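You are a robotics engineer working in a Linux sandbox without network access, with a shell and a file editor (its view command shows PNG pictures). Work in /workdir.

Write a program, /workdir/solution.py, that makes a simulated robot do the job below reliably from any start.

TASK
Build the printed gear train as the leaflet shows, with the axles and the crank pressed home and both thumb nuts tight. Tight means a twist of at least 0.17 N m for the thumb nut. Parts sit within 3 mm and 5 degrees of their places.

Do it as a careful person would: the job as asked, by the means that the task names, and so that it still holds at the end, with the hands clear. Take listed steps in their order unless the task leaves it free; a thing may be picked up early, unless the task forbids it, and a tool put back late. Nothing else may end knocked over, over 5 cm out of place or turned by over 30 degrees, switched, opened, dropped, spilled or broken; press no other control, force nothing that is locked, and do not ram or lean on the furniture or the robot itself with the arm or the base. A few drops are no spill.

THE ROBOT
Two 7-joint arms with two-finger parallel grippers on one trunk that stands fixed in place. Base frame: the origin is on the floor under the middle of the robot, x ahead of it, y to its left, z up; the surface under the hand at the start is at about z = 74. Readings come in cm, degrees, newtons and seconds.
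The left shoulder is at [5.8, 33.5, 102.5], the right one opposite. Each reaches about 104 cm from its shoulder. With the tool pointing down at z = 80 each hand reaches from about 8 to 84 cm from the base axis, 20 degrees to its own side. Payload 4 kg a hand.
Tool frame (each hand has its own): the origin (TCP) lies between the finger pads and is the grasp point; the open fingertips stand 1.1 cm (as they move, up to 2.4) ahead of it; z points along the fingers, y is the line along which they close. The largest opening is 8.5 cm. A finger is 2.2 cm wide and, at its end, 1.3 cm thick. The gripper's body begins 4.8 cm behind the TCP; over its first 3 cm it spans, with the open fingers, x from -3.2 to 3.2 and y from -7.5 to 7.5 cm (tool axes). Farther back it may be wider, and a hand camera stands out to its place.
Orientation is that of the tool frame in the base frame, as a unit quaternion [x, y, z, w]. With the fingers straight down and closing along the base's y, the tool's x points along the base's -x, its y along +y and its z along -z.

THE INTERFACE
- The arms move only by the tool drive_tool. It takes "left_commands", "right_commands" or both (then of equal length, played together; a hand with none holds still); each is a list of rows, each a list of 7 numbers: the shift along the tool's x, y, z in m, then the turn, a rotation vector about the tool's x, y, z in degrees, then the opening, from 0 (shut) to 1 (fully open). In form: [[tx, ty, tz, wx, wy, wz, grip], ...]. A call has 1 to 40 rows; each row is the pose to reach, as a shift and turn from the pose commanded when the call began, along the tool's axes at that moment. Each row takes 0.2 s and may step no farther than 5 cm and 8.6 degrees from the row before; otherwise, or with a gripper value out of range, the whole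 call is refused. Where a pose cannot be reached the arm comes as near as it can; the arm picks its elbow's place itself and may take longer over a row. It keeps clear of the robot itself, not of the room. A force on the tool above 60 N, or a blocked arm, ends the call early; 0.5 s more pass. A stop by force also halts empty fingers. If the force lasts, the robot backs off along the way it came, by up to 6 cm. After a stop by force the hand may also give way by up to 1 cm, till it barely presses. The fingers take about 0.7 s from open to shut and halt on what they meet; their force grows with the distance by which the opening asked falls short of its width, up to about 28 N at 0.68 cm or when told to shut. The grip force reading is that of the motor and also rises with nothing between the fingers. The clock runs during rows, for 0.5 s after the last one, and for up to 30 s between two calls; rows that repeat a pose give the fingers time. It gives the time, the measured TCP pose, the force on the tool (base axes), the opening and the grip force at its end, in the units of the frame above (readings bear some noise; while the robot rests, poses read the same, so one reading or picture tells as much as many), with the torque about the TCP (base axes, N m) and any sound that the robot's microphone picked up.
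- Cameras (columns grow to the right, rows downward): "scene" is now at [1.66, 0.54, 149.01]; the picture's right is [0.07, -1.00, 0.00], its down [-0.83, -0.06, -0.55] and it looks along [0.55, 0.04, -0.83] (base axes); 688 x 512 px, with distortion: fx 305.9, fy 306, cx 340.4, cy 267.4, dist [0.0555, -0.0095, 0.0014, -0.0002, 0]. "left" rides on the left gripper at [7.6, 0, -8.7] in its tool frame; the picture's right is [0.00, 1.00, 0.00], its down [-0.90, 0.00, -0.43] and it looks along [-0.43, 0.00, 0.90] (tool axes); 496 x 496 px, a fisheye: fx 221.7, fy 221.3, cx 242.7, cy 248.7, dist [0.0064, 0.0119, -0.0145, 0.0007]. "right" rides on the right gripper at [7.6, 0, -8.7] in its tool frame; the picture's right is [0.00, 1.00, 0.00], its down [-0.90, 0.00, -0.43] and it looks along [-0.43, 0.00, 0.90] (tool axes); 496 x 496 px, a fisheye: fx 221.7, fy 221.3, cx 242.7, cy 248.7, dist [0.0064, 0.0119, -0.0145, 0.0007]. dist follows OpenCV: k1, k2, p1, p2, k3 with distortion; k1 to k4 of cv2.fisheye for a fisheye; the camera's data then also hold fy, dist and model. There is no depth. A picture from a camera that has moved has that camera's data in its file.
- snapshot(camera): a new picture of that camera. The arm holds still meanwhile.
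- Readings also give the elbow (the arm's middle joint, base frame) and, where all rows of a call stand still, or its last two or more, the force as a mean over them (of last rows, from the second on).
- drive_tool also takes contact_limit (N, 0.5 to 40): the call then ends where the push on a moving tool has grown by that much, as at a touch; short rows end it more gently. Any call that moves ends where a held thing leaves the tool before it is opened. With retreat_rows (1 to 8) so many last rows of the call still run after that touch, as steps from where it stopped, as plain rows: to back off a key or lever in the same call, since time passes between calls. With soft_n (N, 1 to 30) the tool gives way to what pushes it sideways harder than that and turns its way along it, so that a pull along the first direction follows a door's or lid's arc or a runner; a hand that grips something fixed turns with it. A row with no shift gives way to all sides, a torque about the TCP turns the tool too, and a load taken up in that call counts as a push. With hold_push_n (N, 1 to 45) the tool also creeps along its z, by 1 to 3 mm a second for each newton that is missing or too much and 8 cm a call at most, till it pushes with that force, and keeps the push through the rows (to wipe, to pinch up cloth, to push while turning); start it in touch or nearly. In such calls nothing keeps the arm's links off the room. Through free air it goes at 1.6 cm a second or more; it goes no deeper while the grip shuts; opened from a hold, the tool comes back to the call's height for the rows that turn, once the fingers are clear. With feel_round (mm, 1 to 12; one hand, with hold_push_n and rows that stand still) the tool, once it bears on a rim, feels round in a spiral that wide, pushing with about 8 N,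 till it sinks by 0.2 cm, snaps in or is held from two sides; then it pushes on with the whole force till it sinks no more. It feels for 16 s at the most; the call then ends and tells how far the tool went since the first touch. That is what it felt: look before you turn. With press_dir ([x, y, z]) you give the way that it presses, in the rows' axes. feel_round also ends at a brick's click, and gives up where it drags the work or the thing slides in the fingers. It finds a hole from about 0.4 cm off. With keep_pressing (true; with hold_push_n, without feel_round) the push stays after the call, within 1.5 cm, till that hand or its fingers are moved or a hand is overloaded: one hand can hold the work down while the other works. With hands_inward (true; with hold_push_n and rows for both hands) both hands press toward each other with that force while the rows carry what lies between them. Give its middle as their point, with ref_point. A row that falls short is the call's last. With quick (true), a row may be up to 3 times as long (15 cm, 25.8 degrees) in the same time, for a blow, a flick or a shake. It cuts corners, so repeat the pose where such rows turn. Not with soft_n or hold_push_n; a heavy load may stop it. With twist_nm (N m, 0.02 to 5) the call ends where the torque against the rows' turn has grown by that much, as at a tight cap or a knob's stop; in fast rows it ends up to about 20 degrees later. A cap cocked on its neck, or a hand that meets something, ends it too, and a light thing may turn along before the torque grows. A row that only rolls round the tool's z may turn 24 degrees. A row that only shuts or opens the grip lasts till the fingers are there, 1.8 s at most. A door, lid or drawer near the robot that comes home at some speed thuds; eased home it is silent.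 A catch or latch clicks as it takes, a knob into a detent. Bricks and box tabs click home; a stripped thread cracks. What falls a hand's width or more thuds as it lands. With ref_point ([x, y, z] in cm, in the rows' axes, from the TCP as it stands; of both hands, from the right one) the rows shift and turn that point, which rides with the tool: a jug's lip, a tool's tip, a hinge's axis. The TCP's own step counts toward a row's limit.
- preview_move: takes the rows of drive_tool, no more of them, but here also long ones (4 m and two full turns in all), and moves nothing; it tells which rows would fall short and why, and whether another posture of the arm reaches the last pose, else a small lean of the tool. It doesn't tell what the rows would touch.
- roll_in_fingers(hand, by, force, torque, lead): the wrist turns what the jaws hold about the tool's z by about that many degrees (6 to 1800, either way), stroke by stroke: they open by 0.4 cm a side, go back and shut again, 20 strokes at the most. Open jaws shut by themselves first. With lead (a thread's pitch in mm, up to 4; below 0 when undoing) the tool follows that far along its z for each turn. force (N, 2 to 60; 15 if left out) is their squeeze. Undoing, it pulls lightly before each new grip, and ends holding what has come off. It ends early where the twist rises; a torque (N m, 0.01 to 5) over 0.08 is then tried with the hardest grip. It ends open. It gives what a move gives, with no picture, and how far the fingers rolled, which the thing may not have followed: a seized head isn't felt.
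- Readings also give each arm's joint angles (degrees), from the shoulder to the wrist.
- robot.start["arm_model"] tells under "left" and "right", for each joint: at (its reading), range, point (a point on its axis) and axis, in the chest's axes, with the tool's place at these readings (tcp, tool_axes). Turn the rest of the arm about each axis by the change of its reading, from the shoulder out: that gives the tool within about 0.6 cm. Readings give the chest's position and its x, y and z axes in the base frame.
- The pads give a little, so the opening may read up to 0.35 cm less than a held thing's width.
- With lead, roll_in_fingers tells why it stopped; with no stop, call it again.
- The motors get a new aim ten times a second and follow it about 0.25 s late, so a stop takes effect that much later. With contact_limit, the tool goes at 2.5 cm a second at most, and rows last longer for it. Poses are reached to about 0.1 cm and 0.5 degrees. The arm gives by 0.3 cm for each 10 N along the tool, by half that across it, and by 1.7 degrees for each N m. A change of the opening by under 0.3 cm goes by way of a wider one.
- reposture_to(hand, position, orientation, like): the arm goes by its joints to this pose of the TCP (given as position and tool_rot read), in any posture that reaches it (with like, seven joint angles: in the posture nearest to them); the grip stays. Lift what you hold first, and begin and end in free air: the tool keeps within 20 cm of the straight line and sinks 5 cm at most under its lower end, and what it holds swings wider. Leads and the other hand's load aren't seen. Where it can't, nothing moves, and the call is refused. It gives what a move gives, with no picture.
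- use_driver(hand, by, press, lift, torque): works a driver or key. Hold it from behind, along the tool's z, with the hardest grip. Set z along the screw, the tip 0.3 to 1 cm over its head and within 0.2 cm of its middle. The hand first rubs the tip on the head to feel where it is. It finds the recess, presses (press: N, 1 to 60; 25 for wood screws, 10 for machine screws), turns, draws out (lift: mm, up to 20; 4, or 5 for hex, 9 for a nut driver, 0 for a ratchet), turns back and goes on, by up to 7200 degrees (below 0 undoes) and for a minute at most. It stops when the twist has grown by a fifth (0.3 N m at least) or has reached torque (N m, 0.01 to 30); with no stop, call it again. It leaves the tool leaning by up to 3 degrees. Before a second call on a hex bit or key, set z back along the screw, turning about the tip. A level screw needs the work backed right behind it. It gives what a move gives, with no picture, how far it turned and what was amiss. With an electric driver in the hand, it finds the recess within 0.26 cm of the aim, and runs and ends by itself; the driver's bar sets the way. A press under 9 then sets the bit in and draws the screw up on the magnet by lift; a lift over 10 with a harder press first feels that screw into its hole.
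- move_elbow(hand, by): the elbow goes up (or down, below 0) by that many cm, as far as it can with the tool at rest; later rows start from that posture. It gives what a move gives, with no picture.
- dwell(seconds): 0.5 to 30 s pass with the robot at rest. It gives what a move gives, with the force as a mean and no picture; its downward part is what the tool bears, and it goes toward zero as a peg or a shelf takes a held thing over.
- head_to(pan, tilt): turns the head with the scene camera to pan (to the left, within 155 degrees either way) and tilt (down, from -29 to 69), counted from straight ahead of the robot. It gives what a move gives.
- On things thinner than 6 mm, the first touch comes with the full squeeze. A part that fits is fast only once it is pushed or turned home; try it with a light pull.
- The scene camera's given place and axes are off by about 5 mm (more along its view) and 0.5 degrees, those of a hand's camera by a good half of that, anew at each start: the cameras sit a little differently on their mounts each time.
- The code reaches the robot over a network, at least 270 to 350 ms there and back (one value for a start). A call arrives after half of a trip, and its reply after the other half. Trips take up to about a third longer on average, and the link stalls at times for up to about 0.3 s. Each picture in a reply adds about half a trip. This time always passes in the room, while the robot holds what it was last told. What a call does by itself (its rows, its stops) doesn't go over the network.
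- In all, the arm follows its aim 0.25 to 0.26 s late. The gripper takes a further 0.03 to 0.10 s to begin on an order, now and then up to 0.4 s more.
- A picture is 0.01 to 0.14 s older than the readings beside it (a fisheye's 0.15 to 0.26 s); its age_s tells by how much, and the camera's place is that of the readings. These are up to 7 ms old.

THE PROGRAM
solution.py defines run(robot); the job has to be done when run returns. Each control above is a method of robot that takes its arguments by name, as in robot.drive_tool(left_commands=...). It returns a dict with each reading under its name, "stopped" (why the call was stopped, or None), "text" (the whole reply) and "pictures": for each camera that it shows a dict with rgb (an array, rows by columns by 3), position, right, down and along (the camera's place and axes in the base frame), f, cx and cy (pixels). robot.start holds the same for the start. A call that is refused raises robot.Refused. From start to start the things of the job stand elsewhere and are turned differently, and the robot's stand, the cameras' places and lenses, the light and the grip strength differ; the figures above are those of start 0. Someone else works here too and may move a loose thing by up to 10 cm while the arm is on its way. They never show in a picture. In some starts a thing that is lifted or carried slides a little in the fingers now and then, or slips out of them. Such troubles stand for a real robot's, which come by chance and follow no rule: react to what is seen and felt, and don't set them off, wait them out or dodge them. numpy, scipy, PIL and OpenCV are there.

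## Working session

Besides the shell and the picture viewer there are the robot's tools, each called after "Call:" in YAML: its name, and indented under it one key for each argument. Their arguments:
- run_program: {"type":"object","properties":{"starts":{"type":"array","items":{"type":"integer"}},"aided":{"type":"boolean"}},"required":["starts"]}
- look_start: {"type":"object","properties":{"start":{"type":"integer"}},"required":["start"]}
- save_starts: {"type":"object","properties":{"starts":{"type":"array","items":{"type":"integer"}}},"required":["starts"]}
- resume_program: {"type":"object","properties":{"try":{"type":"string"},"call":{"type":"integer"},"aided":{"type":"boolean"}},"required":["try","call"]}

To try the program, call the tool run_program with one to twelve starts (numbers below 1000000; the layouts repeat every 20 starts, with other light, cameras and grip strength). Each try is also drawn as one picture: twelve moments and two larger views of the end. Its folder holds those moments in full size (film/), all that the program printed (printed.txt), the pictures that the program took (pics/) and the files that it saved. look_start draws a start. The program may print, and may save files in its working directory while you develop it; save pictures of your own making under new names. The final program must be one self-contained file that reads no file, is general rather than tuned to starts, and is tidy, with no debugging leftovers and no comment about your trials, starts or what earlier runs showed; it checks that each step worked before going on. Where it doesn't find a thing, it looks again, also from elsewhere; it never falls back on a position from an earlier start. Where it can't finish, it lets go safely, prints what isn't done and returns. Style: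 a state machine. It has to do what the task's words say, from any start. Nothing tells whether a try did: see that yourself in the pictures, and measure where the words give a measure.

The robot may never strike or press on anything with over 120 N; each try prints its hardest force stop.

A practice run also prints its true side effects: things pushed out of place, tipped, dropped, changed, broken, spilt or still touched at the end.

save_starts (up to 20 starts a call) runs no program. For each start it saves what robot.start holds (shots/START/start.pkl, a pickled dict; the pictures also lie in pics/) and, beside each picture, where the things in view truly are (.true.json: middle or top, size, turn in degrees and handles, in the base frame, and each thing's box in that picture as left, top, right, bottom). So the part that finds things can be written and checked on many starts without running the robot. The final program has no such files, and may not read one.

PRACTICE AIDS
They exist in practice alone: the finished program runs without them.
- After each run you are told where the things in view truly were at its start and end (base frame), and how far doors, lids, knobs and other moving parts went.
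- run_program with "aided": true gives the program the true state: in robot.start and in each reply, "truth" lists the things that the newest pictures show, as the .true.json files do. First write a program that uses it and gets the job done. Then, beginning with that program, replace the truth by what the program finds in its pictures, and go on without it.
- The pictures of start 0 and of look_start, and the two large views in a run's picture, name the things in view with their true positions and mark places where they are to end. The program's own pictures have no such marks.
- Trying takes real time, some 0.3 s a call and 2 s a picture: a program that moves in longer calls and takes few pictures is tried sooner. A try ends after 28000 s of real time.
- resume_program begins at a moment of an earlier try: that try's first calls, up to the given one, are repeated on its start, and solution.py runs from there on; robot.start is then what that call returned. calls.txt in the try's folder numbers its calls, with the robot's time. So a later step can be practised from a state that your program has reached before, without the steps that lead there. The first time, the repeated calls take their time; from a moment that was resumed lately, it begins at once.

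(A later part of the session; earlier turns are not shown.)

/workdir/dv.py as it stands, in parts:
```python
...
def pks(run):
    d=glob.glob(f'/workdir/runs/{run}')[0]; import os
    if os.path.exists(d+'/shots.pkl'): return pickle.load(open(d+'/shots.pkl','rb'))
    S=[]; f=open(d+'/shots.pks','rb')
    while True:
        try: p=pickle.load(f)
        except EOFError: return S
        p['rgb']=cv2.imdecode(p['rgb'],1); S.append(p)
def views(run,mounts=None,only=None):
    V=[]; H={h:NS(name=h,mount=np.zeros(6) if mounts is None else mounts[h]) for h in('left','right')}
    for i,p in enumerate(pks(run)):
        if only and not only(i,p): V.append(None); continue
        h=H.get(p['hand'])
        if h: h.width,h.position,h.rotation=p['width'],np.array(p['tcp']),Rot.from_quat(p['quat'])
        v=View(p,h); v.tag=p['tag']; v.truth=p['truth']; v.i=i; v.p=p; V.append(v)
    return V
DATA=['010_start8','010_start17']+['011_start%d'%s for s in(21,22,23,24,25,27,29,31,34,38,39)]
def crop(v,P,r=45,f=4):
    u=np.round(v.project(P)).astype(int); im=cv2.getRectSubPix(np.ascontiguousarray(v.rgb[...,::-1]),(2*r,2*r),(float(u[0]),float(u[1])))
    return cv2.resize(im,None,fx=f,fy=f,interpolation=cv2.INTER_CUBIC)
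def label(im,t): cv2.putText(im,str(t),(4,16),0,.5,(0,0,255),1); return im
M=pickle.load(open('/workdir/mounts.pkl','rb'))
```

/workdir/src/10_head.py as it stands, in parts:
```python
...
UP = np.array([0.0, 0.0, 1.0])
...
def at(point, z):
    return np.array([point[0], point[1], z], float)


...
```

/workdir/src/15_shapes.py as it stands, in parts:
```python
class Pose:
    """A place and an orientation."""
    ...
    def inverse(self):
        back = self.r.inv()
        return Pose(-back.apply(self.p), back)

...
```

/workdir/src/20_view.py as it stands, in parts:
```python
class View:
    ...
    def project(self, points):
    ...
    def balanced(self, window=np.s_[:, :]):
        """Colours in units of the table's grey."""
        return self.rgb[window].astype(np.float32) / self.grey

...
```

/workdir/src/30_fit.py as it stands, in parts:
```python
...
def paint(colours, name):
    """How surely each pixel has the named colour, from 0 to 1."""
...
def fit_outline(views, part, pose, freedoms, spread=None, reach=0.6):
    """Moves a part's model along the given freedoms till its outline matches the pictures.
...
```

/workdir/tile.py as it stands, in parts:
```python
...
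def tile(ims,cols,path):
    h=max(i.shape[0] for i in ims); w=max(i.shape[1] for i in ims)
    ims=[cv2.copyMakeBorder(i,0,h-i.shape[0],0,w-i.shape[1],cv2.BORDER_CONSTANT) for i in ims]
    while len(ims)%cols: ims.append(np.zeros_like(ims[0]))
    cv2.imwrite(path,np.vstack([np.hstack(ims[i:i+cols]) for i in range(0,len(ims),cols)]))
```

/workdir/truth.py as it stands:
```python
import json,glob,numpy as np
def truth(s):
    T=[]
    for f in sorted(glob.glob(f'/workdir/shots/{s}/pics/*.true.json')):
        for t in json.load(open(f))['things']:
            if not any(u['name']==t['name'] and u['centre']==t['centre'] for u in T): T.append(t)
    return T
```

```bash
cd /workdir && ls runs runs/011_start21 runs/009_* shots/0 shots/0/pics v | head -120; python3 -c "
from truth import *
for t in truth(0): print(t)
"
```

```text
runs:
002_start1
003_start1
004_start0
005_start0
006_start0
007_start0
008_start0
009_start0
010_start17
010_start6
010_start8
011_start21
011_start22
011_start23
011_start24
011_start25
011_start26
011_start27
011_start29
011_start31
011_start34
011_start38
011_start39

runs/009_start0:
calls.txt
film
film.png
pics
printed.txt
shots.pkl
solution.py

runs/011_start21:
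calls.txt
film
film.png
log.txt
pics
printed.txt
shots.pks
solution.py

shots/0:
pics
start.pkl

shots/0/pics:
000_left.json
000_left.png
000_left.true.json
000_right.json
000_right.png
000_right.true.json
000_scene.json
000_scene.png
000_scene.true.json

v:
a.png
b.png
o0.png
o1.png
o2.png
o3.png
{'name': 'gear train base', 'centre': [42.8, 4.7, 77.9], 'size': [27.4, 8.4, 7.9], 'yaw': -90.0, 'tilt': 0, 'foot_top_z': [74.0, 81.9], 'box': [39, 137, 203, 208]}
{'name': 'bridge pillar', 'centre': [64.8, 25.9, 75.9], 'size': [1.6, 1.6, 3.8], 'yaw': -136.0, 'tilt': 0, 'foot_top_z': [74.0, 77.8], 'box': [243, 282, 252, 301]}
{'name': 'bridge pillar', 'centre': [50.4, 19.0, 75.9], 'size': [1.6, 1.6, 3.8], 'yaw': 145.0, 'tilt': 0, 'foot_top_z': [74.0, 77.8], 'box': [195, 206, 209, 224]}
{'name': 'drive pinion', 'centre': [46.1, 36.4, 77.0], 'size': [2.9, 2.8, 6.0], 'yaw': -116.0, 'tilt': 0, 'foot_top_z': [74.0, 80.0], 'box': [305, 178, 332, 200]}
{'name': 'double gear', 'centre': [41.1, -18.2, 74.9], 'size': [5.4, 5.4, 1.8], 'yaw': 62.0, 'tilt': 0, 'foot_top_z': [74.0, 75.8], 'box': [25, 163, 47, 196]}
{'name': 'double gear', 'centre': [47.3, 27.4, 74.9], 'size': [5.4, 5.4, 1.8], 'yaw': 69.0, 'tilt': 0, 'foot_top_z': [74.0, 75.8], 'box': [240, 176, 276, 210]}
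{'name': 'gear spacer', 'centre': [40.8, -25.9, 74.4], 'size': [1.6, 1.6, 0.9], 'yaw': 161.0, 'tilt': 0, 'foot_top_z': [74.0, 74.9], 'box': [14, 180, 22, 190]}
{'name': 'double gear', 'centre': [57.2, -28.8, 74.9], 'size': [5.4, 5.4, 1.8], 'yaw': 100.0, 'tilt': 0, 'foot_top_z': [74.0, 75.8], 'box': [21, 239, 35, 260]}
{'name': 'gear spacer', 'centre': [39.3, 25.4, 74.9], 'size': [1.6, 1.6, 1.8], 'yaw': 86.0, 'tilt': 0, 'foot_top_z': [74.0, 75.8], 'box': [240, 135, 251, 146]}
{'name': 'output gear', 'centre': [56.8, 27.5, 74.5], 'size': [5.4, 5.4, 1.0], 'yaw': 66.0, 'tilt': 0, 'foot_top_z': [74.0, 75.0], 'box': [241, 233, 274, 263]}
{'name': 'gear spacer', 'centre': [50.4, -19.5, 75.3], 'size': [1.6, 1.6, 2.7], 'yaw': 162.0, 'tilt': 0, 'foot_top_z': [74.0, 76.7], 'box': [32, 218, 44, 229]}
{'name': 'gear bridge', 'centre': [64.1, 3.6, 75.9], 'size': [26.2, 2.2, 0.8], 'yaw': -91.0, 'tilt': 0, 'foot_top_z': [75.5, 76.3], 'box': [80, 275, 198, 294]}
{'name': 'steel axle', 'centre': [59.1, 16.7, 77.4], 'size': [0.8, 0.8, 5.8], 'yaw': 89.0, 'tilt': 0, 'foot_top_z': [74.5, 80.3], 'box': [185, 260, 197, 281]}
{'name': 'steel axle', 'centre': [59.1, 13.1, 77.4], 'size': [0.8, 0.8, 5.8], 'yaw': 89.0, 'tilt': 0, 'foot_top_z': [74.5, 80.3], 'box': [164, 260, 177, 280]}
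{'name': 'steel axle', 'centre': [59.0, 9.5, 77.4], 'size': [0.8, 0.8, 5.8], 'yaw': 89.0, 'tilt': 0, 'foot_top_z': [74.5, 80.3], 'box': [143, 260, 157, 278]}
{'name': 'steel axle', 'centre': [59.0, 5.9, 77.4], 'size': [0.8, 0.8, 5.8], 'yaw': 89.0, 'tilt': 0, 'foot_top_z': [74.5, 80.3], 'box': [124, 259, 140, 278]}
```

View /workdir/start0/pics/000_scene.png

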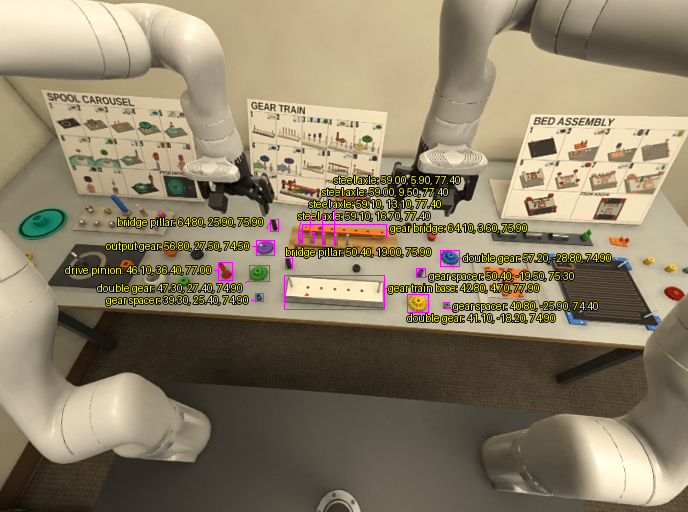

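```bash
cd /workdir && cat tile.py && cat > t1.py <<'E'
from dv import *
run='011_start21'
V=views(run,M[run])
print([(v.i,v.hand.name[0],v.tag) for v in V])
tile([label(np.ascontiguousarray(v.rgb[...,::-1]),v.i) for v in V if v.tag=='survey'],4,'v/a.png')
E
python3 t1.py
```

```text
import cv2,numpy as np,sys
def tile(ims,cols,path):
    h=max(i.shape[0] for i in ims); w=max(i.shape[1] for i in ims)
    ims=[cv2.copyMakeBorder(i,0,h-i.shape[0],0,w-i.shape[1],cv2.BORDER_CONSTANT) for i in ims]
    while len(ims)%cols: ims.append(np.zeros_like(ims[0]))
    cv2.imwrite(path,np.vstack([np.hstack(ims[i:i+cols]) for i in range(0,len(ims),cols)]))
[(0, 'l', 'survey'), (1, 'r', 'survey'), (2, 'l', 'survey'), (3, 'l', 'survey'), (4, 'l', 'survey'), (5, 'l', 'calib'), (6, 'l', 'calib'), (7, 'r', 'survey'), (8, 'r', 'survey'), (9, 'r', 'survey'), (10, 'r', 'calib'), (11, 'r', 'calib'), (12, 'r', 'calib'), (13, 'r', 'calib'), (14, 'r', 'calib'), (15, 'l', 'top double'), (16, 'l', 'over double'), (17, 'l', 'grip double'), (18, 'l', 'lift double'), (19, 'l', 'carry double'), (20, 'l', 'back double'), (21, 'l', 'top output'), (22, 'l', 'over output'), (23, 'l', 'grip output'), (24, 'l', 'lift output'), (25, 'l', 'trouble output'), (26, 'l', 'top gear bridge'), (27, 'l', 'over gear bridge'), (28, 'l', 'grip gear bridge'), (29, 'l', 'lift gear bridge'), (30, 'l', 'carry gear bridge'), (31, 'l', 'back gear bridge'), (32, 'l', 'top axle'), (33, 'l', 'over axle'), (34, 'l', 'grip axle'), (35, 'l', 'lift axle'), (36, 'l', 'carry axle'), (37, 'l', 'back axle'), (38, 'l', 'top axle'), (39, 'l', 'over axle'), (40, 'l', 'grip axle'), (41, 'l', 'trouble axle'), (42, 'r', 'top pillar'), (43, 'r', 'over pillar'), (44, 'r', 'grip pillar'), (45, 'r', 'lift pillar'), (46, 'r', 'carry pillar'), (47,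 'r', 'back pillar'), (48, 'r', 'top double'), (49, 'r', 'over double'), (50, 'r', 'grip double'), (51, 'r', 'lift double'), (52, 'r', 'carry double'), (53, 'r', 'back double'), (54, 'r', 'top spacer'), (55, 'r', 'over spacer'), (56, 'r', 'grip spacer'), (57, 'r', 'lift spacer'), (58, 'r', 'carry spacer'), (59, 'r', 'back spacer'), (60, 'r', 'top double'), (61, 'r', 'over double'), (62, 'r', 'grip double'), (63, 'r', 'lift double'), (64, 'r', 'carry double'), (65, 'r', 'back double')]
```

View /workdir/v/a.png

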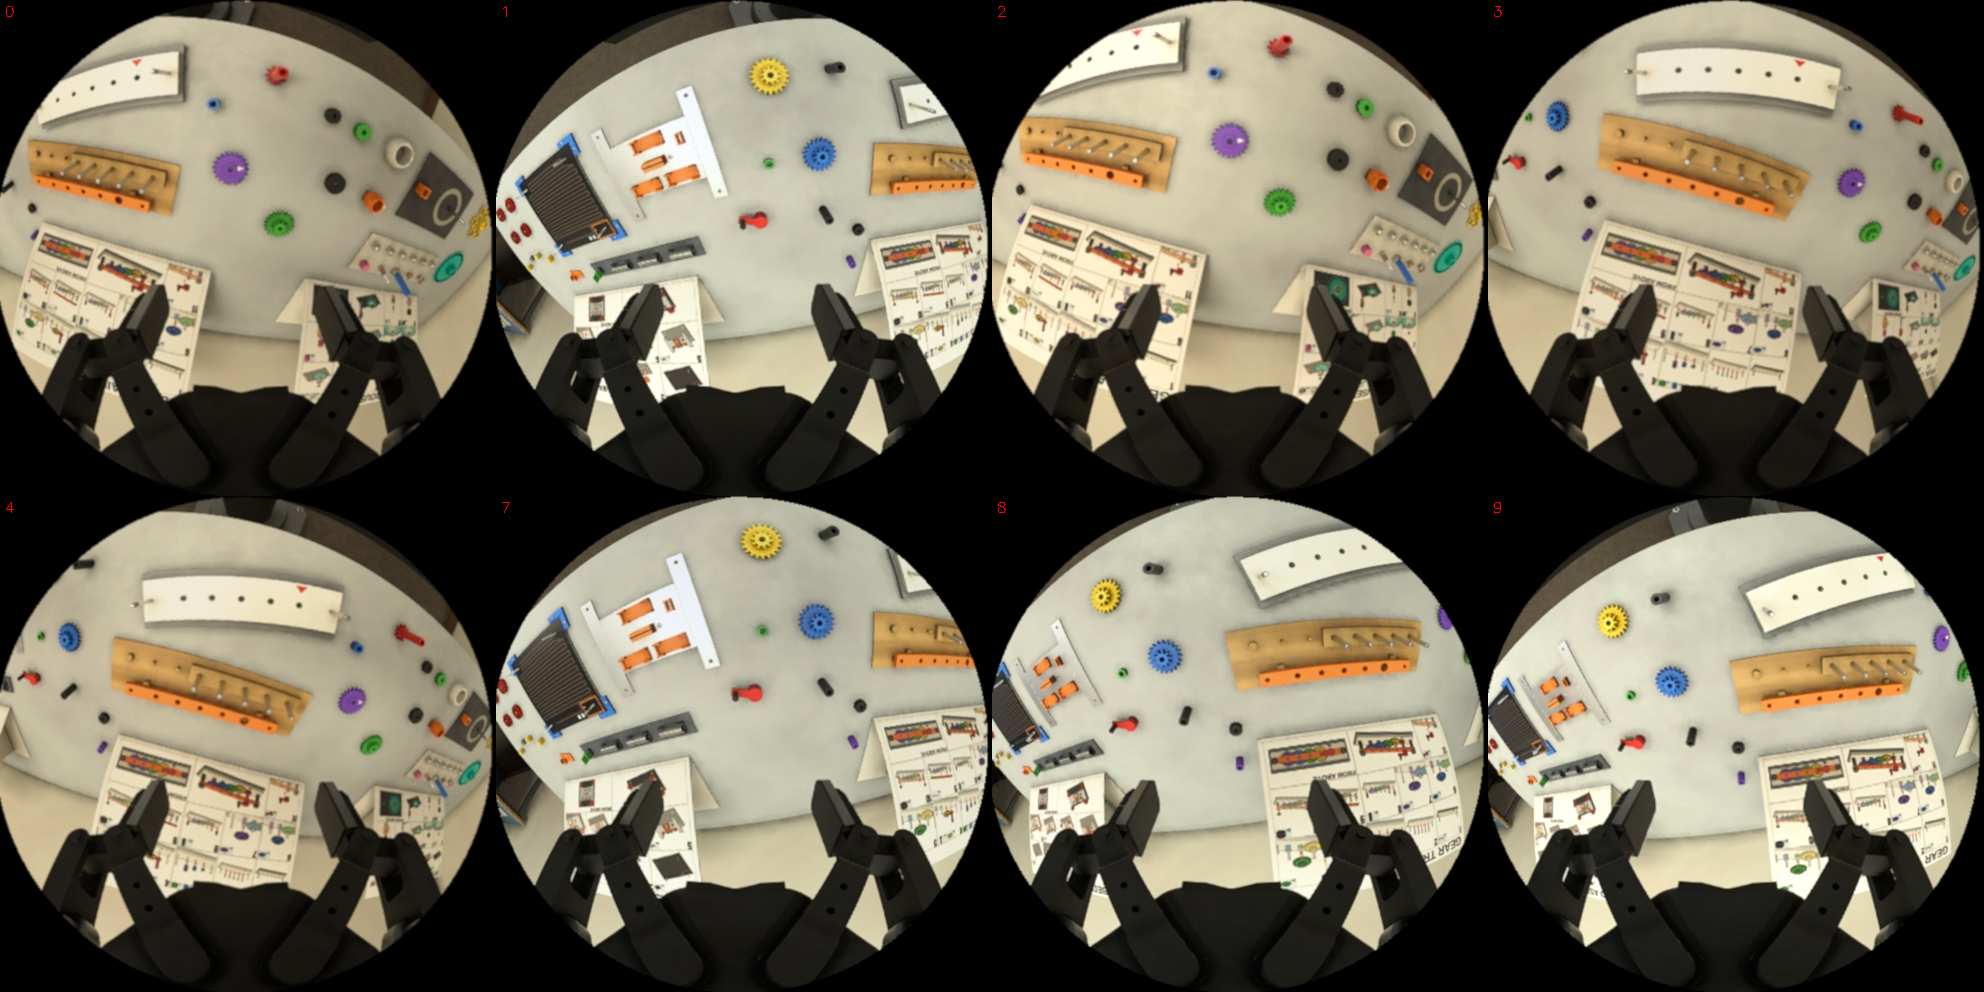

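```bash
cd /workdir && cat > t1.py <<'E'
from dv import *
for run in('008_start0','009_start0'):
    S=pks(run)
    print([(i,p['hand'][0],p['tag']) for i,p in enumerate(S)])
    print(S[0].keys())
E
python3 t1.py; tail -c 3500 runs/009_start0/printed.txt
```

```text
[(0, 'l', 'over'), (1, 'l', 'over'), (2, 'l', 'over'), (3, 'l', 'over'), (4, 'l', 'over'), (5, 'l', 'truth'), (6, 'l', 'axles'), (7, 'l', 'axles'), (8, 'l', 'over'), (9, 'l', 'truth'), (10, 'l', 'over'), (11, 'l', 'truth'), (12, 'r', 'over'), (13, 'r', 'down'), (14, 'r', 'truth'), (15, 'r', 'over'), (16, 'r', 'down'), (17, 'r', 'truth'), (18, 'r', 'over'), (19, 'r', 'down'), (20, 'r', 'truth')]
dict_keys(['position', 'right', 'down', 'along', 'f', 'cx', 'cy', 'fy', 'dist', 'model', 'age_s', 'rgb', 'tag', 'hand', 'truth', 'tcp', 'quat', 'width'])
[(0, 'r', 'truth'), (1, 'l', 'over'), (2, 'l', 'down'), (3, 'l', 'truth'), (4, 'r', 'over'), (5, 'r', 'down'), (6, 'r', 'truth'), (7, 'l', 'over'), (8, 'l', 'down'), (9, 'l', 'truth'), (10, 'l', 'over'), (11, 'l', 'over'), (12, 'l', 'axles'), (13, 'l', 'axles'), (14, 'l', 'axles'), (15, 'l', 'truth'), (16, 'l', 'bridge'), (17, 'l', 'over'), (18, 'l', 'touch'), (19, 'l', 'truth')]
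dict_keys(['position', 'right', 'down', 'along', 'f', 'cx', 'cy', 'fy', 'dist', 'model', 'age_s', 'rgb', 'tag', 'hand', 'truth', 'tcp', 'quat', 'width'])
=[ 0.1 -0.8  0.4] M=[-0.03, -0.03, -0.01] w=5.45 : the force on the tool changed by as much as was asked; the commanded pose now li 
snap 8 down
snap 9 truth
    [('gear', [42.8, 8.5, 76.9], 60.0, 0), ('gear', [42.8, 4.8, 77.8], 70.0, 0), ('gear', [42.9, 1.0, 78.5], 100.0, 2), ('gear', [42.8, -2.7, 79.2], 66.0, 0), ('axle', [42.7, 12.2, 77.9], 90.0, 2), ('axle', [42.8, 8.5, 78.0], 102.0, 1), ('axle', [42.8, 4.8, 77.9], 90.0, 2), ('axle', [42.9, 1.0, 77.9], 97.0, 1)]
grip    dt=1.6 p=[50.51 18.96 78.24] e=[ 0.07 -0.02  0.02] er=[0.1 0.3 0. ] F=[-0.5  0.1  0.4] M=[-0.01, 0.01, 0.03] w=1.6  
over    dt=1.5 p=[42.71 16.7  86.34] e=[-0.1  -0.03 -0.1 ] er=[0.1 0.1 0.2] F=[ 0.5 -0.2  1. ] M=[0.03, 0.0, -0.03] w=1.6  
snap 10 over
touch   dt=2.8 p=[42.81 16.77 85.96] e=[0.03 0.05 0.85] er=[0.1 0.1 0.1] F=[-0.8 -1.2  0.3] M=[0.0, 0.02, -0.01] w=1.6 : the force on the tool changed by as much as was asked; the commanded pose now li 
feel    dt=12.3 p=[42.72 16.71 80.21] e=[-0.09 -0.06 -5.73] er=[ 0.6 -0.4 -0. ] F=[ 0.6  0.5 -0.2] M=[0.02, 0.0, -0.01] w=1.6 : it sank and bears again, or is held from two sides; the commanded pose is now th ['the left tool went since the first touch: [-0.04, -0.05, -0.01]']
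down    dt=1.4 p=[42.73 16.7  80.21] e=[-0.08 -0.03  0.32] er=[ 0.3 -0.   0. ] F=[-0.6 -0.2  0.9] M=[0.02, -0.02, 0.01] w=1.6 : the force on the tool changed by as much as was asked; the commanded pose now li 
grip    dt=1.6 p=[64.88 25.91 78.17] e=[ 0.07  0.   -0.02] er=[ 0.1 -0.3 -0. ] F=[0.5 0.2 1.1] M=[0.01, 0.02, 0.0] w=1.55  
over    dt=1.5 p=[42.85 -7.22 86.44] e=[-0.02  0.01  0.07] er=[ 0.2 -0.1  0. ] F=[ 0.2 -0.2  0.3] M=[0.01, -0.02, 0.01] w=1.55  
snap 11 over
touch   dt=2.7 p=[42.94 -7.3  85.98] e=[ 0.08 -0.08  0.88] er=[ 0.2 -0.1 -0. ] F=[0.4 0.  0.6] M=[0.0, 0.03, 0.01] w=1.55 : the force on the tool changed by as much as was asked; the commanded pose now li 
feel    dt=5.9 p=[42.83 -7.36 80.19] e=[-0.11 -0.06 -5.76] er=[-0.2  0.2 -0.2] F=[-0.1  1.2  0.4] M=[0.04, -0.03, -0.02] w=1.55 : it sank and bears again, or is held from two sides; the commanded pose is now th ['the left tool went since the first touch: [-0.11, -0.05, -5.77]']
down    dt=1.3 p=[42.83 -7.35 80.19] e=[-0.04 -0.12  0.37] er=[ 0.2 -0.  -0.2] F=[ 0.1  0.8 -0.1] M=[0.01, 0.0, 0.02] w=1.55 : the force on the tool changed by as much as was asked; the commanded pose now li 
snap 12 axles
snap 13 axles
snap 14 axles
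snap 15 truth
    [('pillar', [42.8, -7.3, 77.9], -136.0, 0), ('pillar', [42.8, 16.7, 77.9], 145.0, 0), ('axle', [42.7, 12.2, 77.9], 90.0, 2), ('axle', [42.8, 8.5, 78.0], 102.0, 1), ('axle', [42.8, 4.8, 77.9], 90.0, 1), ('axle', [42.9, 1.0, 77.9], 97.0, 1)]
grip    dt=1.8 p=[64.08  3.75 77.41] e=[0.01 0.06 0.01] er=[ 0.1 -0.2  0.1] F=[-0.5  0.2 -0.4] M=[-0.06, 0.0, -0.02] w=2.17  
snap 16 bridge
over    dt=1.4 p=[42.85  4.89 84.26] e=[0.01 0.02 0.  ] er=[-0. -0.  0.] F=[ 0.4  0.3 -0.2] M=[-0.02, -0.02, -0.01] w=2.17  
snap 17 over
touch   dt=5.4 p=[42.86  4.9  82.58] e=[0.02 0.03 1.02] er=[-0. -0.  0.] F=[0.4 0.3 0.4] M=[0.01, 0.01, 0.02] w=2.17 ): the force on the tool changed by as much as was asked; the commanded pose now l 
snap 18 touch
snap 19 truth
    [('pillar', [42.8, -7.3, 77.9], -136.0, 0), ('pillar', [42.8, 16.7, 77.9], 145.0, 0), ('bridge', [42.9, 4.8, 81.1], -90.0, 0), ('axle', [42.7, 12.2, 77.9], 90.0, 2), ('axle', [42.8, 8.5, 78.0], 102.0, 1), ('axle', [42.8, 4.7, 77.9], 90.0, 1), ('axle', [42.8, 1.0, 77.9], 97.0, 1)]
real 343.78201174736023
```

```bash
cd /workdir && cat > t1.py <<'E'
from dv import *
S=pks('009_start0')
ims=[]
for i in (12,13,14,15,16,17,18,19):
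    im=cv2.resize(S[i]['rgb'][40:360,60:430,::-1],None,fx=1.35,fy=1.35,interpolation=cv2.INTER_CUBIC); ims.append(label(im,f"{i} {S[i]['tag']} {np.array(S[i]['tcp'])}"))
tile(ims,4,'v/a.png')
E
python3 t1.py
```

```text
(no output)
```

View /workdir/v/a.png

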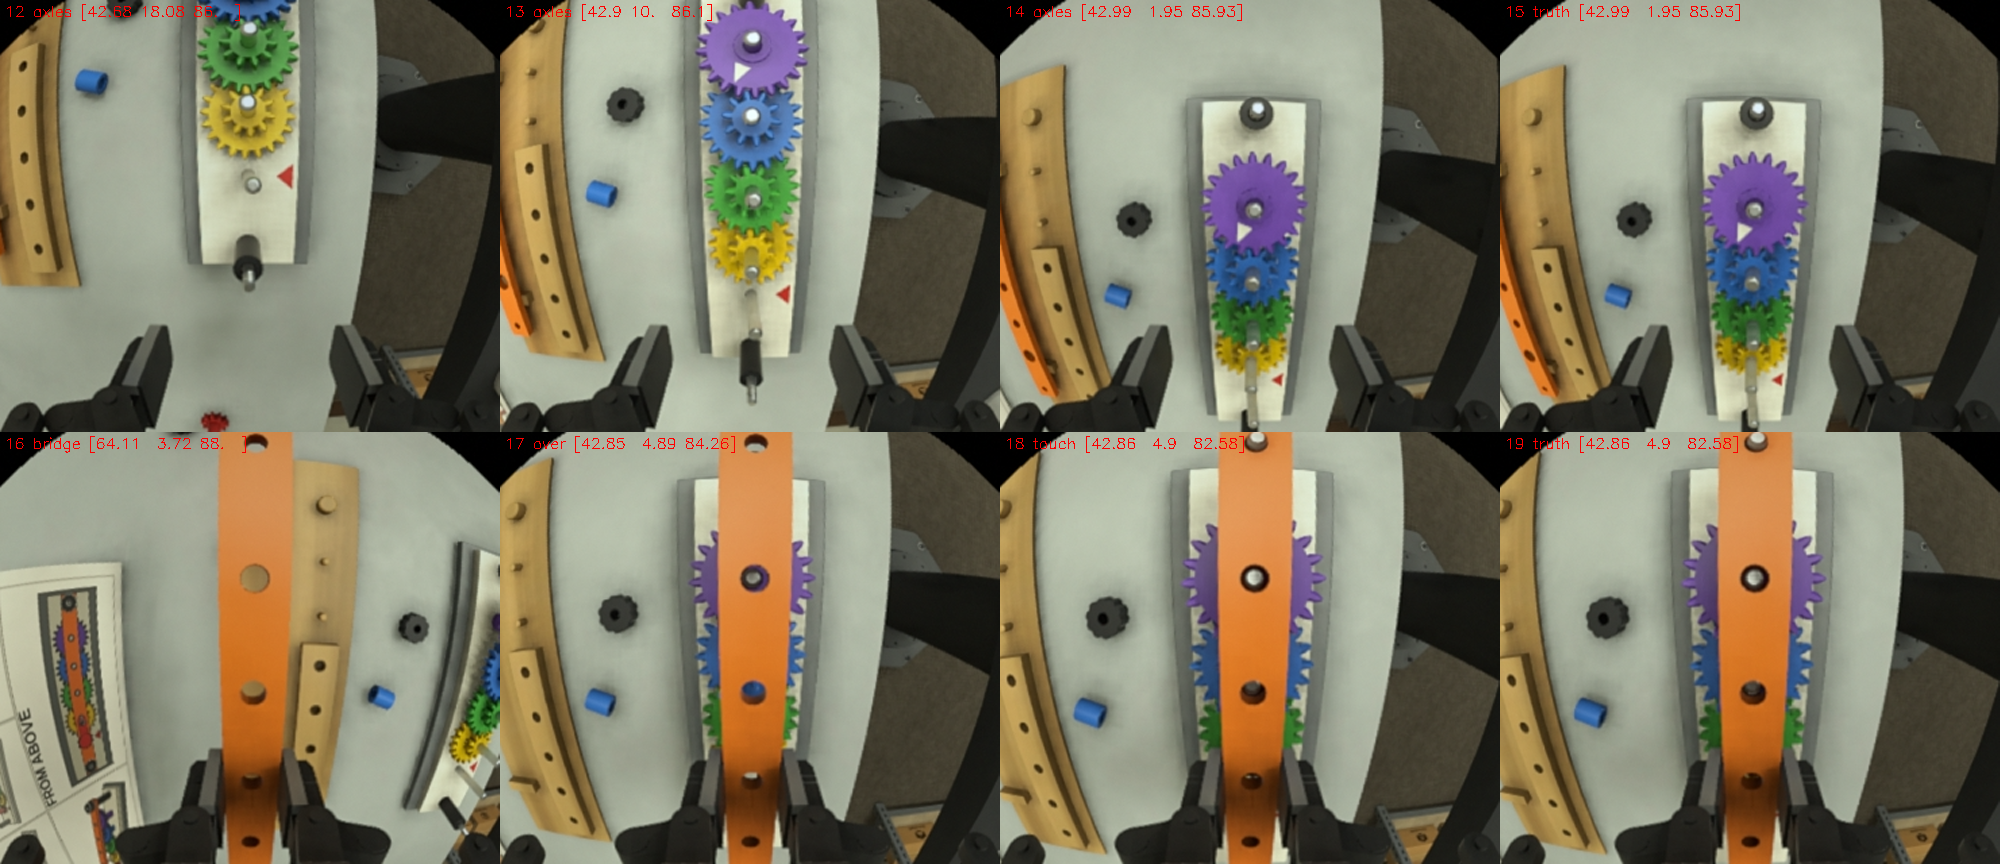

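```bash
cd /workdir && cat > src/25_parts.py <<'E'


TABLE = 74.0
PLATE, AXLE_TOP, STUD_TOP = 1.95, 6.75, 7.9
AXLE_X = [(i - 2) * 3.75 for i in range(5)]
STUD_X = [-12.0, 12.0]


class Part:
    """A part, modelled about the middle of its underside, with its seat on the base and its present pose.

    The fingertips hold it `grip` above its underside, where it is `width` wide. It goes down on (or, an
    axle, into) something whose top is `entry` above the table."""

    def __init__(self, kind, name, colour, solids, width, grip, x, z, entry):
        self.kind, self.name, self.colour, self.solids = kind, name, colour, solids
        self.width, self.grip, self.entry = width, grip, entry
        self.seat = Pose([x, 0, z])
        self.points = np.vstack(solids)
        self.height = float(self.points[:, 2].max())
        self.middle = UP * self.height / 2
        self.radius = float(np.linalg.norm(self.points - self.middle, axis=1).max())
        self.round = kind not in ("bridge", "crank")
        self.reversible = kind in ("axle", "spacer", "pillar", "nut")
        self.pose, self.fitted, self.failures = None, False, 0

    def resting(self, xy, rotation):
        """The pose in which it rests on the table, turned this way, with its middle over xy."""
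        pose = Pose(at(xy, 0) - at(rotation.apply(self.middle), 0), rotation)
        return Pose(pose.p + UP * (TABLE - pose(self.points)[:, 2].min()), rotation)


def parts_in_order():
    """The parts in the leaflet's order."""
    def tube(kind, name, colour, height, grip, x, entry):
        return Part(kind, name, colour, [rod(0.8, 0, height)], 1.6, grip, x, PLATE, entry)

    def double_gear(colour, i):
        return Part("gear", f"{colour} gear", colour, [rod(2.52, 0, 0.8), rod(1.3, 0.8, 1.8)], 2.92, 1.0,
                    AXLE_X[i], PLATE + 0.9 * (i - 1), AXLE_TOP)

    crank = [rod(1.2, 0, 1.7), np.vstack([rod(0.65, 0.9, 1.7), rod(0.65, 0.9, 1.7, 3.1)]), rod(0.45, 1.7, 3.8, 3.1)]
    return [
        *(Part("axle", f"axle {i + 1}", "steel", [rod(0.4, 0, 5.8)], 0.8, 3.8, x, 0.95, PLATE)
          for i, x in enumerate(AXLE_X)),
        tube("spacer", "green spacer", "green", 0.9, 0.15, AXLE_X[2], AXLE_TOP),
        tube("spacer", "blue spacer", "blue", 1.8, 0.4, AXLE_X[3], AXLE_TOP),
        tube("spacer", "purple spacer", "purple", 2.7, 1.0, AXLE_X[4], AXLE_TOP),
        Part("pinion", "pinion", "red", [rod(1.3, 0, 0.9), rod(0.7, 0, 6.0)], 1.41, 3.8, AXLE_X[0], PLATE, AXLE_TOP),
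        double_gear("yellow", 1), double_gear("green", 2), double_gear("blue", 3),
        Part("gear", "output gear", "purple", [rod(2.52, 0, 0.8), rod(0.9, 0.8, 1.0)], 5.4, 0.15,
             AXLE_X[4], PLATE + 2.7, AXLE_TOP),
        *(tube("pillar", f"pillar {i + 1}", "black", 3.8, 1.8, x, STUD_TOP) for i, x in enumerate(STUD_X)),
        Part("bridge", "bridge", "orange", [box((-13.1, -1.1, 0), (13.1, 1.1, 0.8), (9, 2, 2))], 2.2, -0.3,
             0.0, PLATE + 3.8, STUD_TOP),
        *(Part("nut", f"thumb nut {i + 1}", "black", [rod(1.12, 0, 1.2)], 2.25, 0.25, x, PLATE + 4.6, STUD_TOP)
          for i, x in enumerate(STUD_X)),
        Part("crank", "crank", "red+black", crank, 2.4, 0.3, AXLE_X[0], PLATE + 4.7, PLATE + 6.0)]
E
cat > t2.py <<'E'
from dv import *
import time
P={p.name:p for p in parts_in_order()}
def which(t):
    n=t['name'];h=t['size'][2]
    if 'spacer' in n: return {0.9:'green spacer',1.8:'blue spacer',2.7:'purple spacer'}.get(h)
    return {'bridge pillar':'pillar 1','drive pinion':'pinion','output gear':'output gear'}.get(n)
for run in DATA[2:]:
    V=views(run,M[run]); out=[]
    for i,v in enumerate(V):
        if not v.tag.startswith('top') or 'axle' in v.tag or 'bridge' in v.tag: continue
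        w=V[i+1]
        t=min(w.truth,key=lambda t:np.linalg.norm(np.subtract(t['centre'],w.p['tcp'])[:2]))
        names=[which(t)] if which(t) else ['yellow gear','green gear','blue gear']
        best=None
        for n in names:
            p=P[n]; t0=time.time()
            pose,o=fit_outline([v,w],p,Pose(at(np.add(t['centre'][:2],[.3,-.3]),74)),[X,Y])
            if best is None or sum(o)>sum(best[2]): best=(n,pose,o,time.time()-t0)
        n,pose,o,dt=best
        p1,_=fit_outline([w],P[n],pose,[X,Y],reach=.2); p5,o5=fit_outline([v,w],P[n],pose,[X,Y,Z,ROLL,PITCH],reach=.2)
        print(run[9:],f'{n:14}',pose.p[:2]-t['centre'][:2],np.array(o),(p1.p-pose.p)[:2],f'z {p5.p[2]-74:.2f} tilt {p5.tilt:.1f} {dt:.2f}s')
E
python3 t2.py | sort -k2,3 | head -100
```

```text
21 blue gear      [0.1  0.09] [0.91 0.91] [-0.01  0.03] z -0.05 tilt 7.6 0.03s
22 blue gear      [-0.02  0.08] [0.92 0.92] [-0.    0.02] z 0.02 tilt 9.2 0.02s
23 blue gear      [ 0.09 -0.11] [0.9  0.91] [-0.01  0.  ] z 0.06 tilt 9.2 0.02s
24 blue gear      [-0.1  -0.03] [0.92 0.93] [0.01 0.  ] z 0.06 tilt 8.0 0.02s
25 blue gear      [-0.   -0.02] [0.9  0.91] [-0.01  0.02] z 0.01 tilt 7.7 0.02s
27 blue gear      [ 0.07 -0.09] [0.9  0.91] [-0. -0.] z 0.08 tilt 8.7 0.03s
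29 blue gear      [0.01 0.03] [0.91 0.91] [-0.01  0.02] z 0.01 tilt 8.2 0.03s
34 blue gear      [-0.02 -0.03] [0.91 0.92] [0.   0.01] z -0.01 tilt 7.5 0.04s
38 blue gear      [ 0.07 -0.06] [0.92 0.92] [0.01 0.02] z -0.01 tilt 7.5 0.02s
39 blue gear      [-0.02  0.09] [0.9  0.91] [-0.01  0.02] z 0.01 tilt 7.0 0.03s
22 blue spacer    [-0.03  0.03] [0.97 0.92] [ 0.01 -0.01] z -0.06 tilt 4.8 0.01s
23 blue spacer    [ 0.11 -0.13] [0.95 0.93] [ 0.02 -0.01] z -0.02 tilt 4.5 0.01s
25 blue spacer    [ 0.02 -0.03] [0.97 0.92] [-0.    0.01] z -0.07 tilt 4.9 0.01s
34 blue spacer    [-0.08  0.03] [0.97 0.93] [-0.  0.] z -0.06 tilt 5.0 0.02s
38 blue spacer    [ 0.03 -0.07] [0.98 0.92] [0.01 0.01] z -0.01 tilt 3.9 0.01s
39 blue spacer    [0.03 0.09] [0.97 0.93] [0.01 0.  ] z -0.05 tilt 3.5 0.02s
21 green gear     [0.09 0.03] [0.93 0.91] [-0.01 -0.04] z -0.11 tilt 8.3 0.03s
22 green gear     [-0.05  0.04] [0.91 0.9 ] [-0.   -0.06] z -0.19 tilt 7.0 0.03s
24 green gear     [-0.07 -0.08] [0.93 0.92] [ 0.01 -0.02] z -0.02 tilt 7.9 0.02s
25 green gear     [-0.03 -0.02] [0.92 0.91] [ 0.01 -0.03] z -0.11 tilt 6.9 0.02s
27 green gear     [ 0.13 -0.06] [0.9 0.9] [-0.01 -0.03] z -0.02 tilt 7.8 0.03s
29 green gear     [0.04 0.09] [0.91 0.91] [ 0.01 -0.03] z -0.06 tilt 6.6 0.04s
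31 green gear     [ 0.02 -0.04] [0.91 0.91] [ 0.   -0.04] z -0.13 tilt 6.7 0.04s
34 green gear     [-0.09  0.08] [0.92 0.91] [-0.   -0.04] z -0.14 tilt 7.6 0.03s
38 green gear     [ 0.  -0.1] [0.92 0.92] [ 0.   -0.01] z -0.02 tilt 7.5 0.03s
39 green gear     [-0.02  0.11] [0.9 0.9] [ 0.   -0.03] z -0.04 tilt 7.3 0.03s
21 green spacer   [0.08 0.07] [0.91 0.88] [ 0.01 -0.01] z -0.08 tilt 3.3 0.02s
22 green spacer   [-0.01  0.05] [0.95 0.85] [ 0.01 -0.02] z -0.04 tilt 9.7 0.01s
24 green spacer   [-0.12 -0.14] [0.93 0.89] [ 0.   -0.05] z 0.03 tilt 7.2 0.01s
25 green spacer   [-0.02 -0.06] [0.99 0.9 ] [-0.   -0.01] z -0.10 tilt 7.5 0.01s
29 green spacer   [0.03 0.03] [0.94 0.88] [-0.   -0.02] z -0.05 tilt 5.7 0.02s
39 green spacer   [-0.02  0.03] [0.98 0.91] [ 0. -0.] z -0.08 tilt 8.4 0.02s
21 output gear    [0.13 0.  ] [0.92 0.92] [-0.   -0.02] z -0.03 tilt 8.1 0.03s
23 output gear    [ 0.12 -0.1 ] [0.91 0.91] [ 0.01 -0.02] z -0.03 tilt 7.7 0.02s
24 output gear    [-0.06 -0.05] [0.91 0.92] [-0.01 -0.02] z -0.01 tilt 6.9 0.02s
27 output gear    [ 0.13 -0.11] [0.9 0.9] [-0.   -0.02] z -0.03 tilt 7.7 0.03s
29 output gear    [0.05 0.01] [0.91 0.91] [ 0.01 -0.03] z -0.01 tilt 7.6 0.04s
31 output gear    [-0.02 -0.14] [0.91 0.92] [-0.   -0.03] z -0.02 tilt 7.7 0.03s
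34 output gear    [-0.03 -0.02] [0.92 0.91] [-0.02 -0.05] z -0.11 tilt 6.7 0.03s
38 output gear    [ 0.03 -0.03] [0.92 0.92] [-0.   -0.03] z -0.07 tilt 7.0 0.03s
39 output gear    [0.02 0.07] [0.9  0.91] [ 0.   -0.03] z -0.04 tilt 7.5 0.03s
21 pillar 1       [0.12 0.12] [0.89 0.91] [0.01 0.09] z -0.22 tilt 2.4 0.02s
23 pillar 1       [ 0.07 -0.05] [0.89 0.83] [-0.   0.1] z -0.13 tilt 6.8 0.02s
23 pillar 1       [ 0.09 -0.02] [0.92 0.84] [0.  0.1] z -0.16 tilt 6.3 0.02s
25 pillar 1       [ 0.02 -0.07] [0.94 0.93] [-0.02 -0.01] z -0.19 tilt 1.2 0.01s
27 pillar 1       [ 0.12 -0.04] [0.94 0.95] [-0.04  0.  ] z -0.12 tilt 1.0 0.01s
27 pillar 1       [0.08 0.01] [0.97 0.92] [-0.04  0.01] z -0.08 tilt 2.4 0.02s
31 pillar 1       [-0.01 -0.04] [0.91 0.89] [0.  0.1] z -0.16 tilt 4.6 0.02s
34 pillar 1       [-0.04  0.01] [0.92 0.8 ] [-0.1   0.03] z -0.09 tilt 3.8 0.02s
34 pillar 1       [0.01 0.09] [0.89 0.74] [-0.    0.19] z -0.25 tilt 8.8 0.03s
38 pillar 1       [0. 0.] [0.92 0.94] [0.   0.06] z -0.16 tilt 1.5 0.02s
39 pillar 1       [0.04 0.1 ] [0.95 0.89] [0.01 0.08] z -0.17 tilt 3.3 0.03s
23 pinion         [ 0.1  -0.12] [0.83 0.88] [ 0.   -0.02] z -0.13 tilt 1.2 0.02s
27 pinion         [ 0.09 -0.11] [0.81 0.89] [-0.   -0.03] z -0.16 tilt 1.1 0.03s
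34 pinion         [-0.02 -0.01] [0.86 0.89] [ 0.   -0.02] z -0.06 tilt 1.1 0.03s
22 pinion         [-0.03  0.08] [0.83 0.86] [-0.03 -0.  ] z -0.29 tilt 0.2 0.02s
38 pinion         [-0.04 -0.09] [0.84 0.89] [-0.   -0.02] z -0.08 tilt 1.3 0.03s
24 pinion         [-0.11 -0.05] [0.85 0.88] [-0.02 -0.01] z -0.09 tilt 1.5 0.02s
29 pinion         [0.07 0.02] [0.83 0.88] [ 0.   -0.04] z -0.16 tilt 1.2 0.04s
22 purple spacer  [-0.1   0.01] [0.96 0.83] [0. 0.] z -0.24 tilt 4.3 0.01s
23 purple spacer  [ 0.03 -0.06] [0.96 0.86] [ 0.   -0.02] z -0.14 tilt 3.7 0.01s
24 purple spacer  [-0.12  0.3 ] [0.53 0.47] [-0.    0.06] z 0.20 tilt 33.8 0.02s
25 purple spacer  [-0.04 -0.05] [0.97 0.86] [-0.01 -0.  ] z -0.15 tilt 3.6 0.02s
27 purple spacer  [ 0.14 -0.06] [0.98 0.88] [-0.   -0.01] z -0.16 tilt 3.6 0.01s
29 purple spacer  [0.05 0.02] [0.97 0.86] [-0.01 -0.02] z -0.12 tilt 3.6 0.02s
34 purple spacer  [-0.03 -0.03] [0.97 0.89] [ 0.01 -0.  ] z -0.15 tilt 3.2 0.02s
38 purple spacer  [ 0.05 -0.1 ] [0.97 0.84] [-0.   -0.02] z -0.12 tilt 4.1 0.01s
39 purple spacer  [0.07 0.02] [0.98 0.9 ] [-0.01 -0.  ] z -0.14 tilt 3.1 0.02s
21 yellow gear    [0.08 0.09] [0.92 0.91] [-0.03  0.04] z -0.11 tilt 9.4 0.03s
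22 yellow gear    [-0.08  0.04] [0.92 0.92] [0.01 0.04] z -0.21 tilt 9.5 0.03s
23 yellow gear    [ 0.11 -0.07] [0.92 0.92] [-0.01  0.  ] z 0.08 tilt 8.0 0.02s
24 yellow gear    [-0.1  -0.06] [0.94 0.93] [-0.01  0.02] z -0.03 tilt 7.9 0.02s
25 yellow gear    [ 0.03 -0.1 ] [0.93 0.92] [-0.   -0.02] z 0.03 tilt 7.5 0.02s
27 yellow gear    [ 0.15 -0.02] [0.92 0.91] [0.   0.02] z -0.03 tilt 8.4 0.03s
29 yellow gear    [0.07 0.03] [0.92 0.92] [-0.    0.02] z -0.03 tilt 8.3 0.04s
31 yellow gear    [-0.  -0.1] [0.93 0.92] [0.01 0.02] z -0.01 tilt 8.4 0.03s
34 yellow gear    [-0.08 -0.05] [0.92 0.92] [-0.01  0.03] z -0.09 tilt 7.9 0.03s
38 yellow gear    [0.03 0.01] [0.93 0.92] [0.   0.03] z -0.06 tilt 8.2 0.03s
39 yellow gear    [0.06 0.12] [0.91 0.91] [0.   0.04] z -0.09 tilt 6.5 0.03s
```

```bash
cd /workdir && cat >> dv.py <<'E'
P={p.name:p for p in parts_in_order()}
def which(t):
    n=t['name'];h=t['size'][2]
    if 'spacer' in n: return {0.9:'green spacer',1.8:'blue spacer',2.7:'purple spacer'}.get(h)
    return {'bridge pillar':'pillar 1','drive pinion':'pinion','output gear':'output gear','gear bridge':'bridge','steel axle':'axle 1'}.get(n)
def overlay(v,part,pose,r=45,f=4,mask=False):
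    u=np.round(v.project(pose(part.middle))).astype(int); im=crop(v,pose(part.middle),r,f)
    if mask:
        m=(paint(v.balanced(),part.colour)*255*(0.4+0.6*v.valid)+40*~v.valid).clip(0,255).astype(np.uint8)
        im=cv2.cvtColor(cv2.resize(cv2.getRectSubPix(m,(2*r,2*r),(float(u[0]),float(u[1]))),None,fx=f,fy=f,interpolation=cv2.INTER_NEAREST),cv2.COLOR_GRAY2BGR)
    for s in part.solids:
        uv=(v.project(pose(s))-u+r)*f-.5
        cv2.polylines(im,[cv2.convexHull(np.round(uv*16).astype(np.int32))],True,(255,0,255),1,cv2.LINE_AA,4)
    return im
E
cat > t3.py <<'E'
from dv import *
ims=[]
for run,name in(('011_start34','pillar 1'),('011_start34','purple spacer'),('011_start34','pinion'),('011_start34','green spacer')):
    V=views(run,M[run])
    for i,v in enumerate(V):
        if not v.tag.startswith('top'): continue
        w=V[i+1]; t=min(w.truth,key=lambda t:np.linalg.norm(np.subtract(t['centre'],w.p['tcp'])[:2]))
        if which(t)!=name: continue
        p=P[name]; pose,o=fit_outline([v],p,Pose(at(t['centre'],74)),[X,Y])
        g=V[i+2]; tool=lambda v:Pose(v.p['tcp'],Rot.from_quat(v.p['quat'])); held=tool(g).inverse()*pose
        for u,q in((v,pose),(w,pose),(V[i+4],tool(V[i+4])*held)):
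            ims+=[overlay(u,p,q,40,4),overlay(u,p,q,40,4,True)]
        break
tile(ims,6,'v/a.png')
E
python3 t3.py
```

```text
(no output)
```

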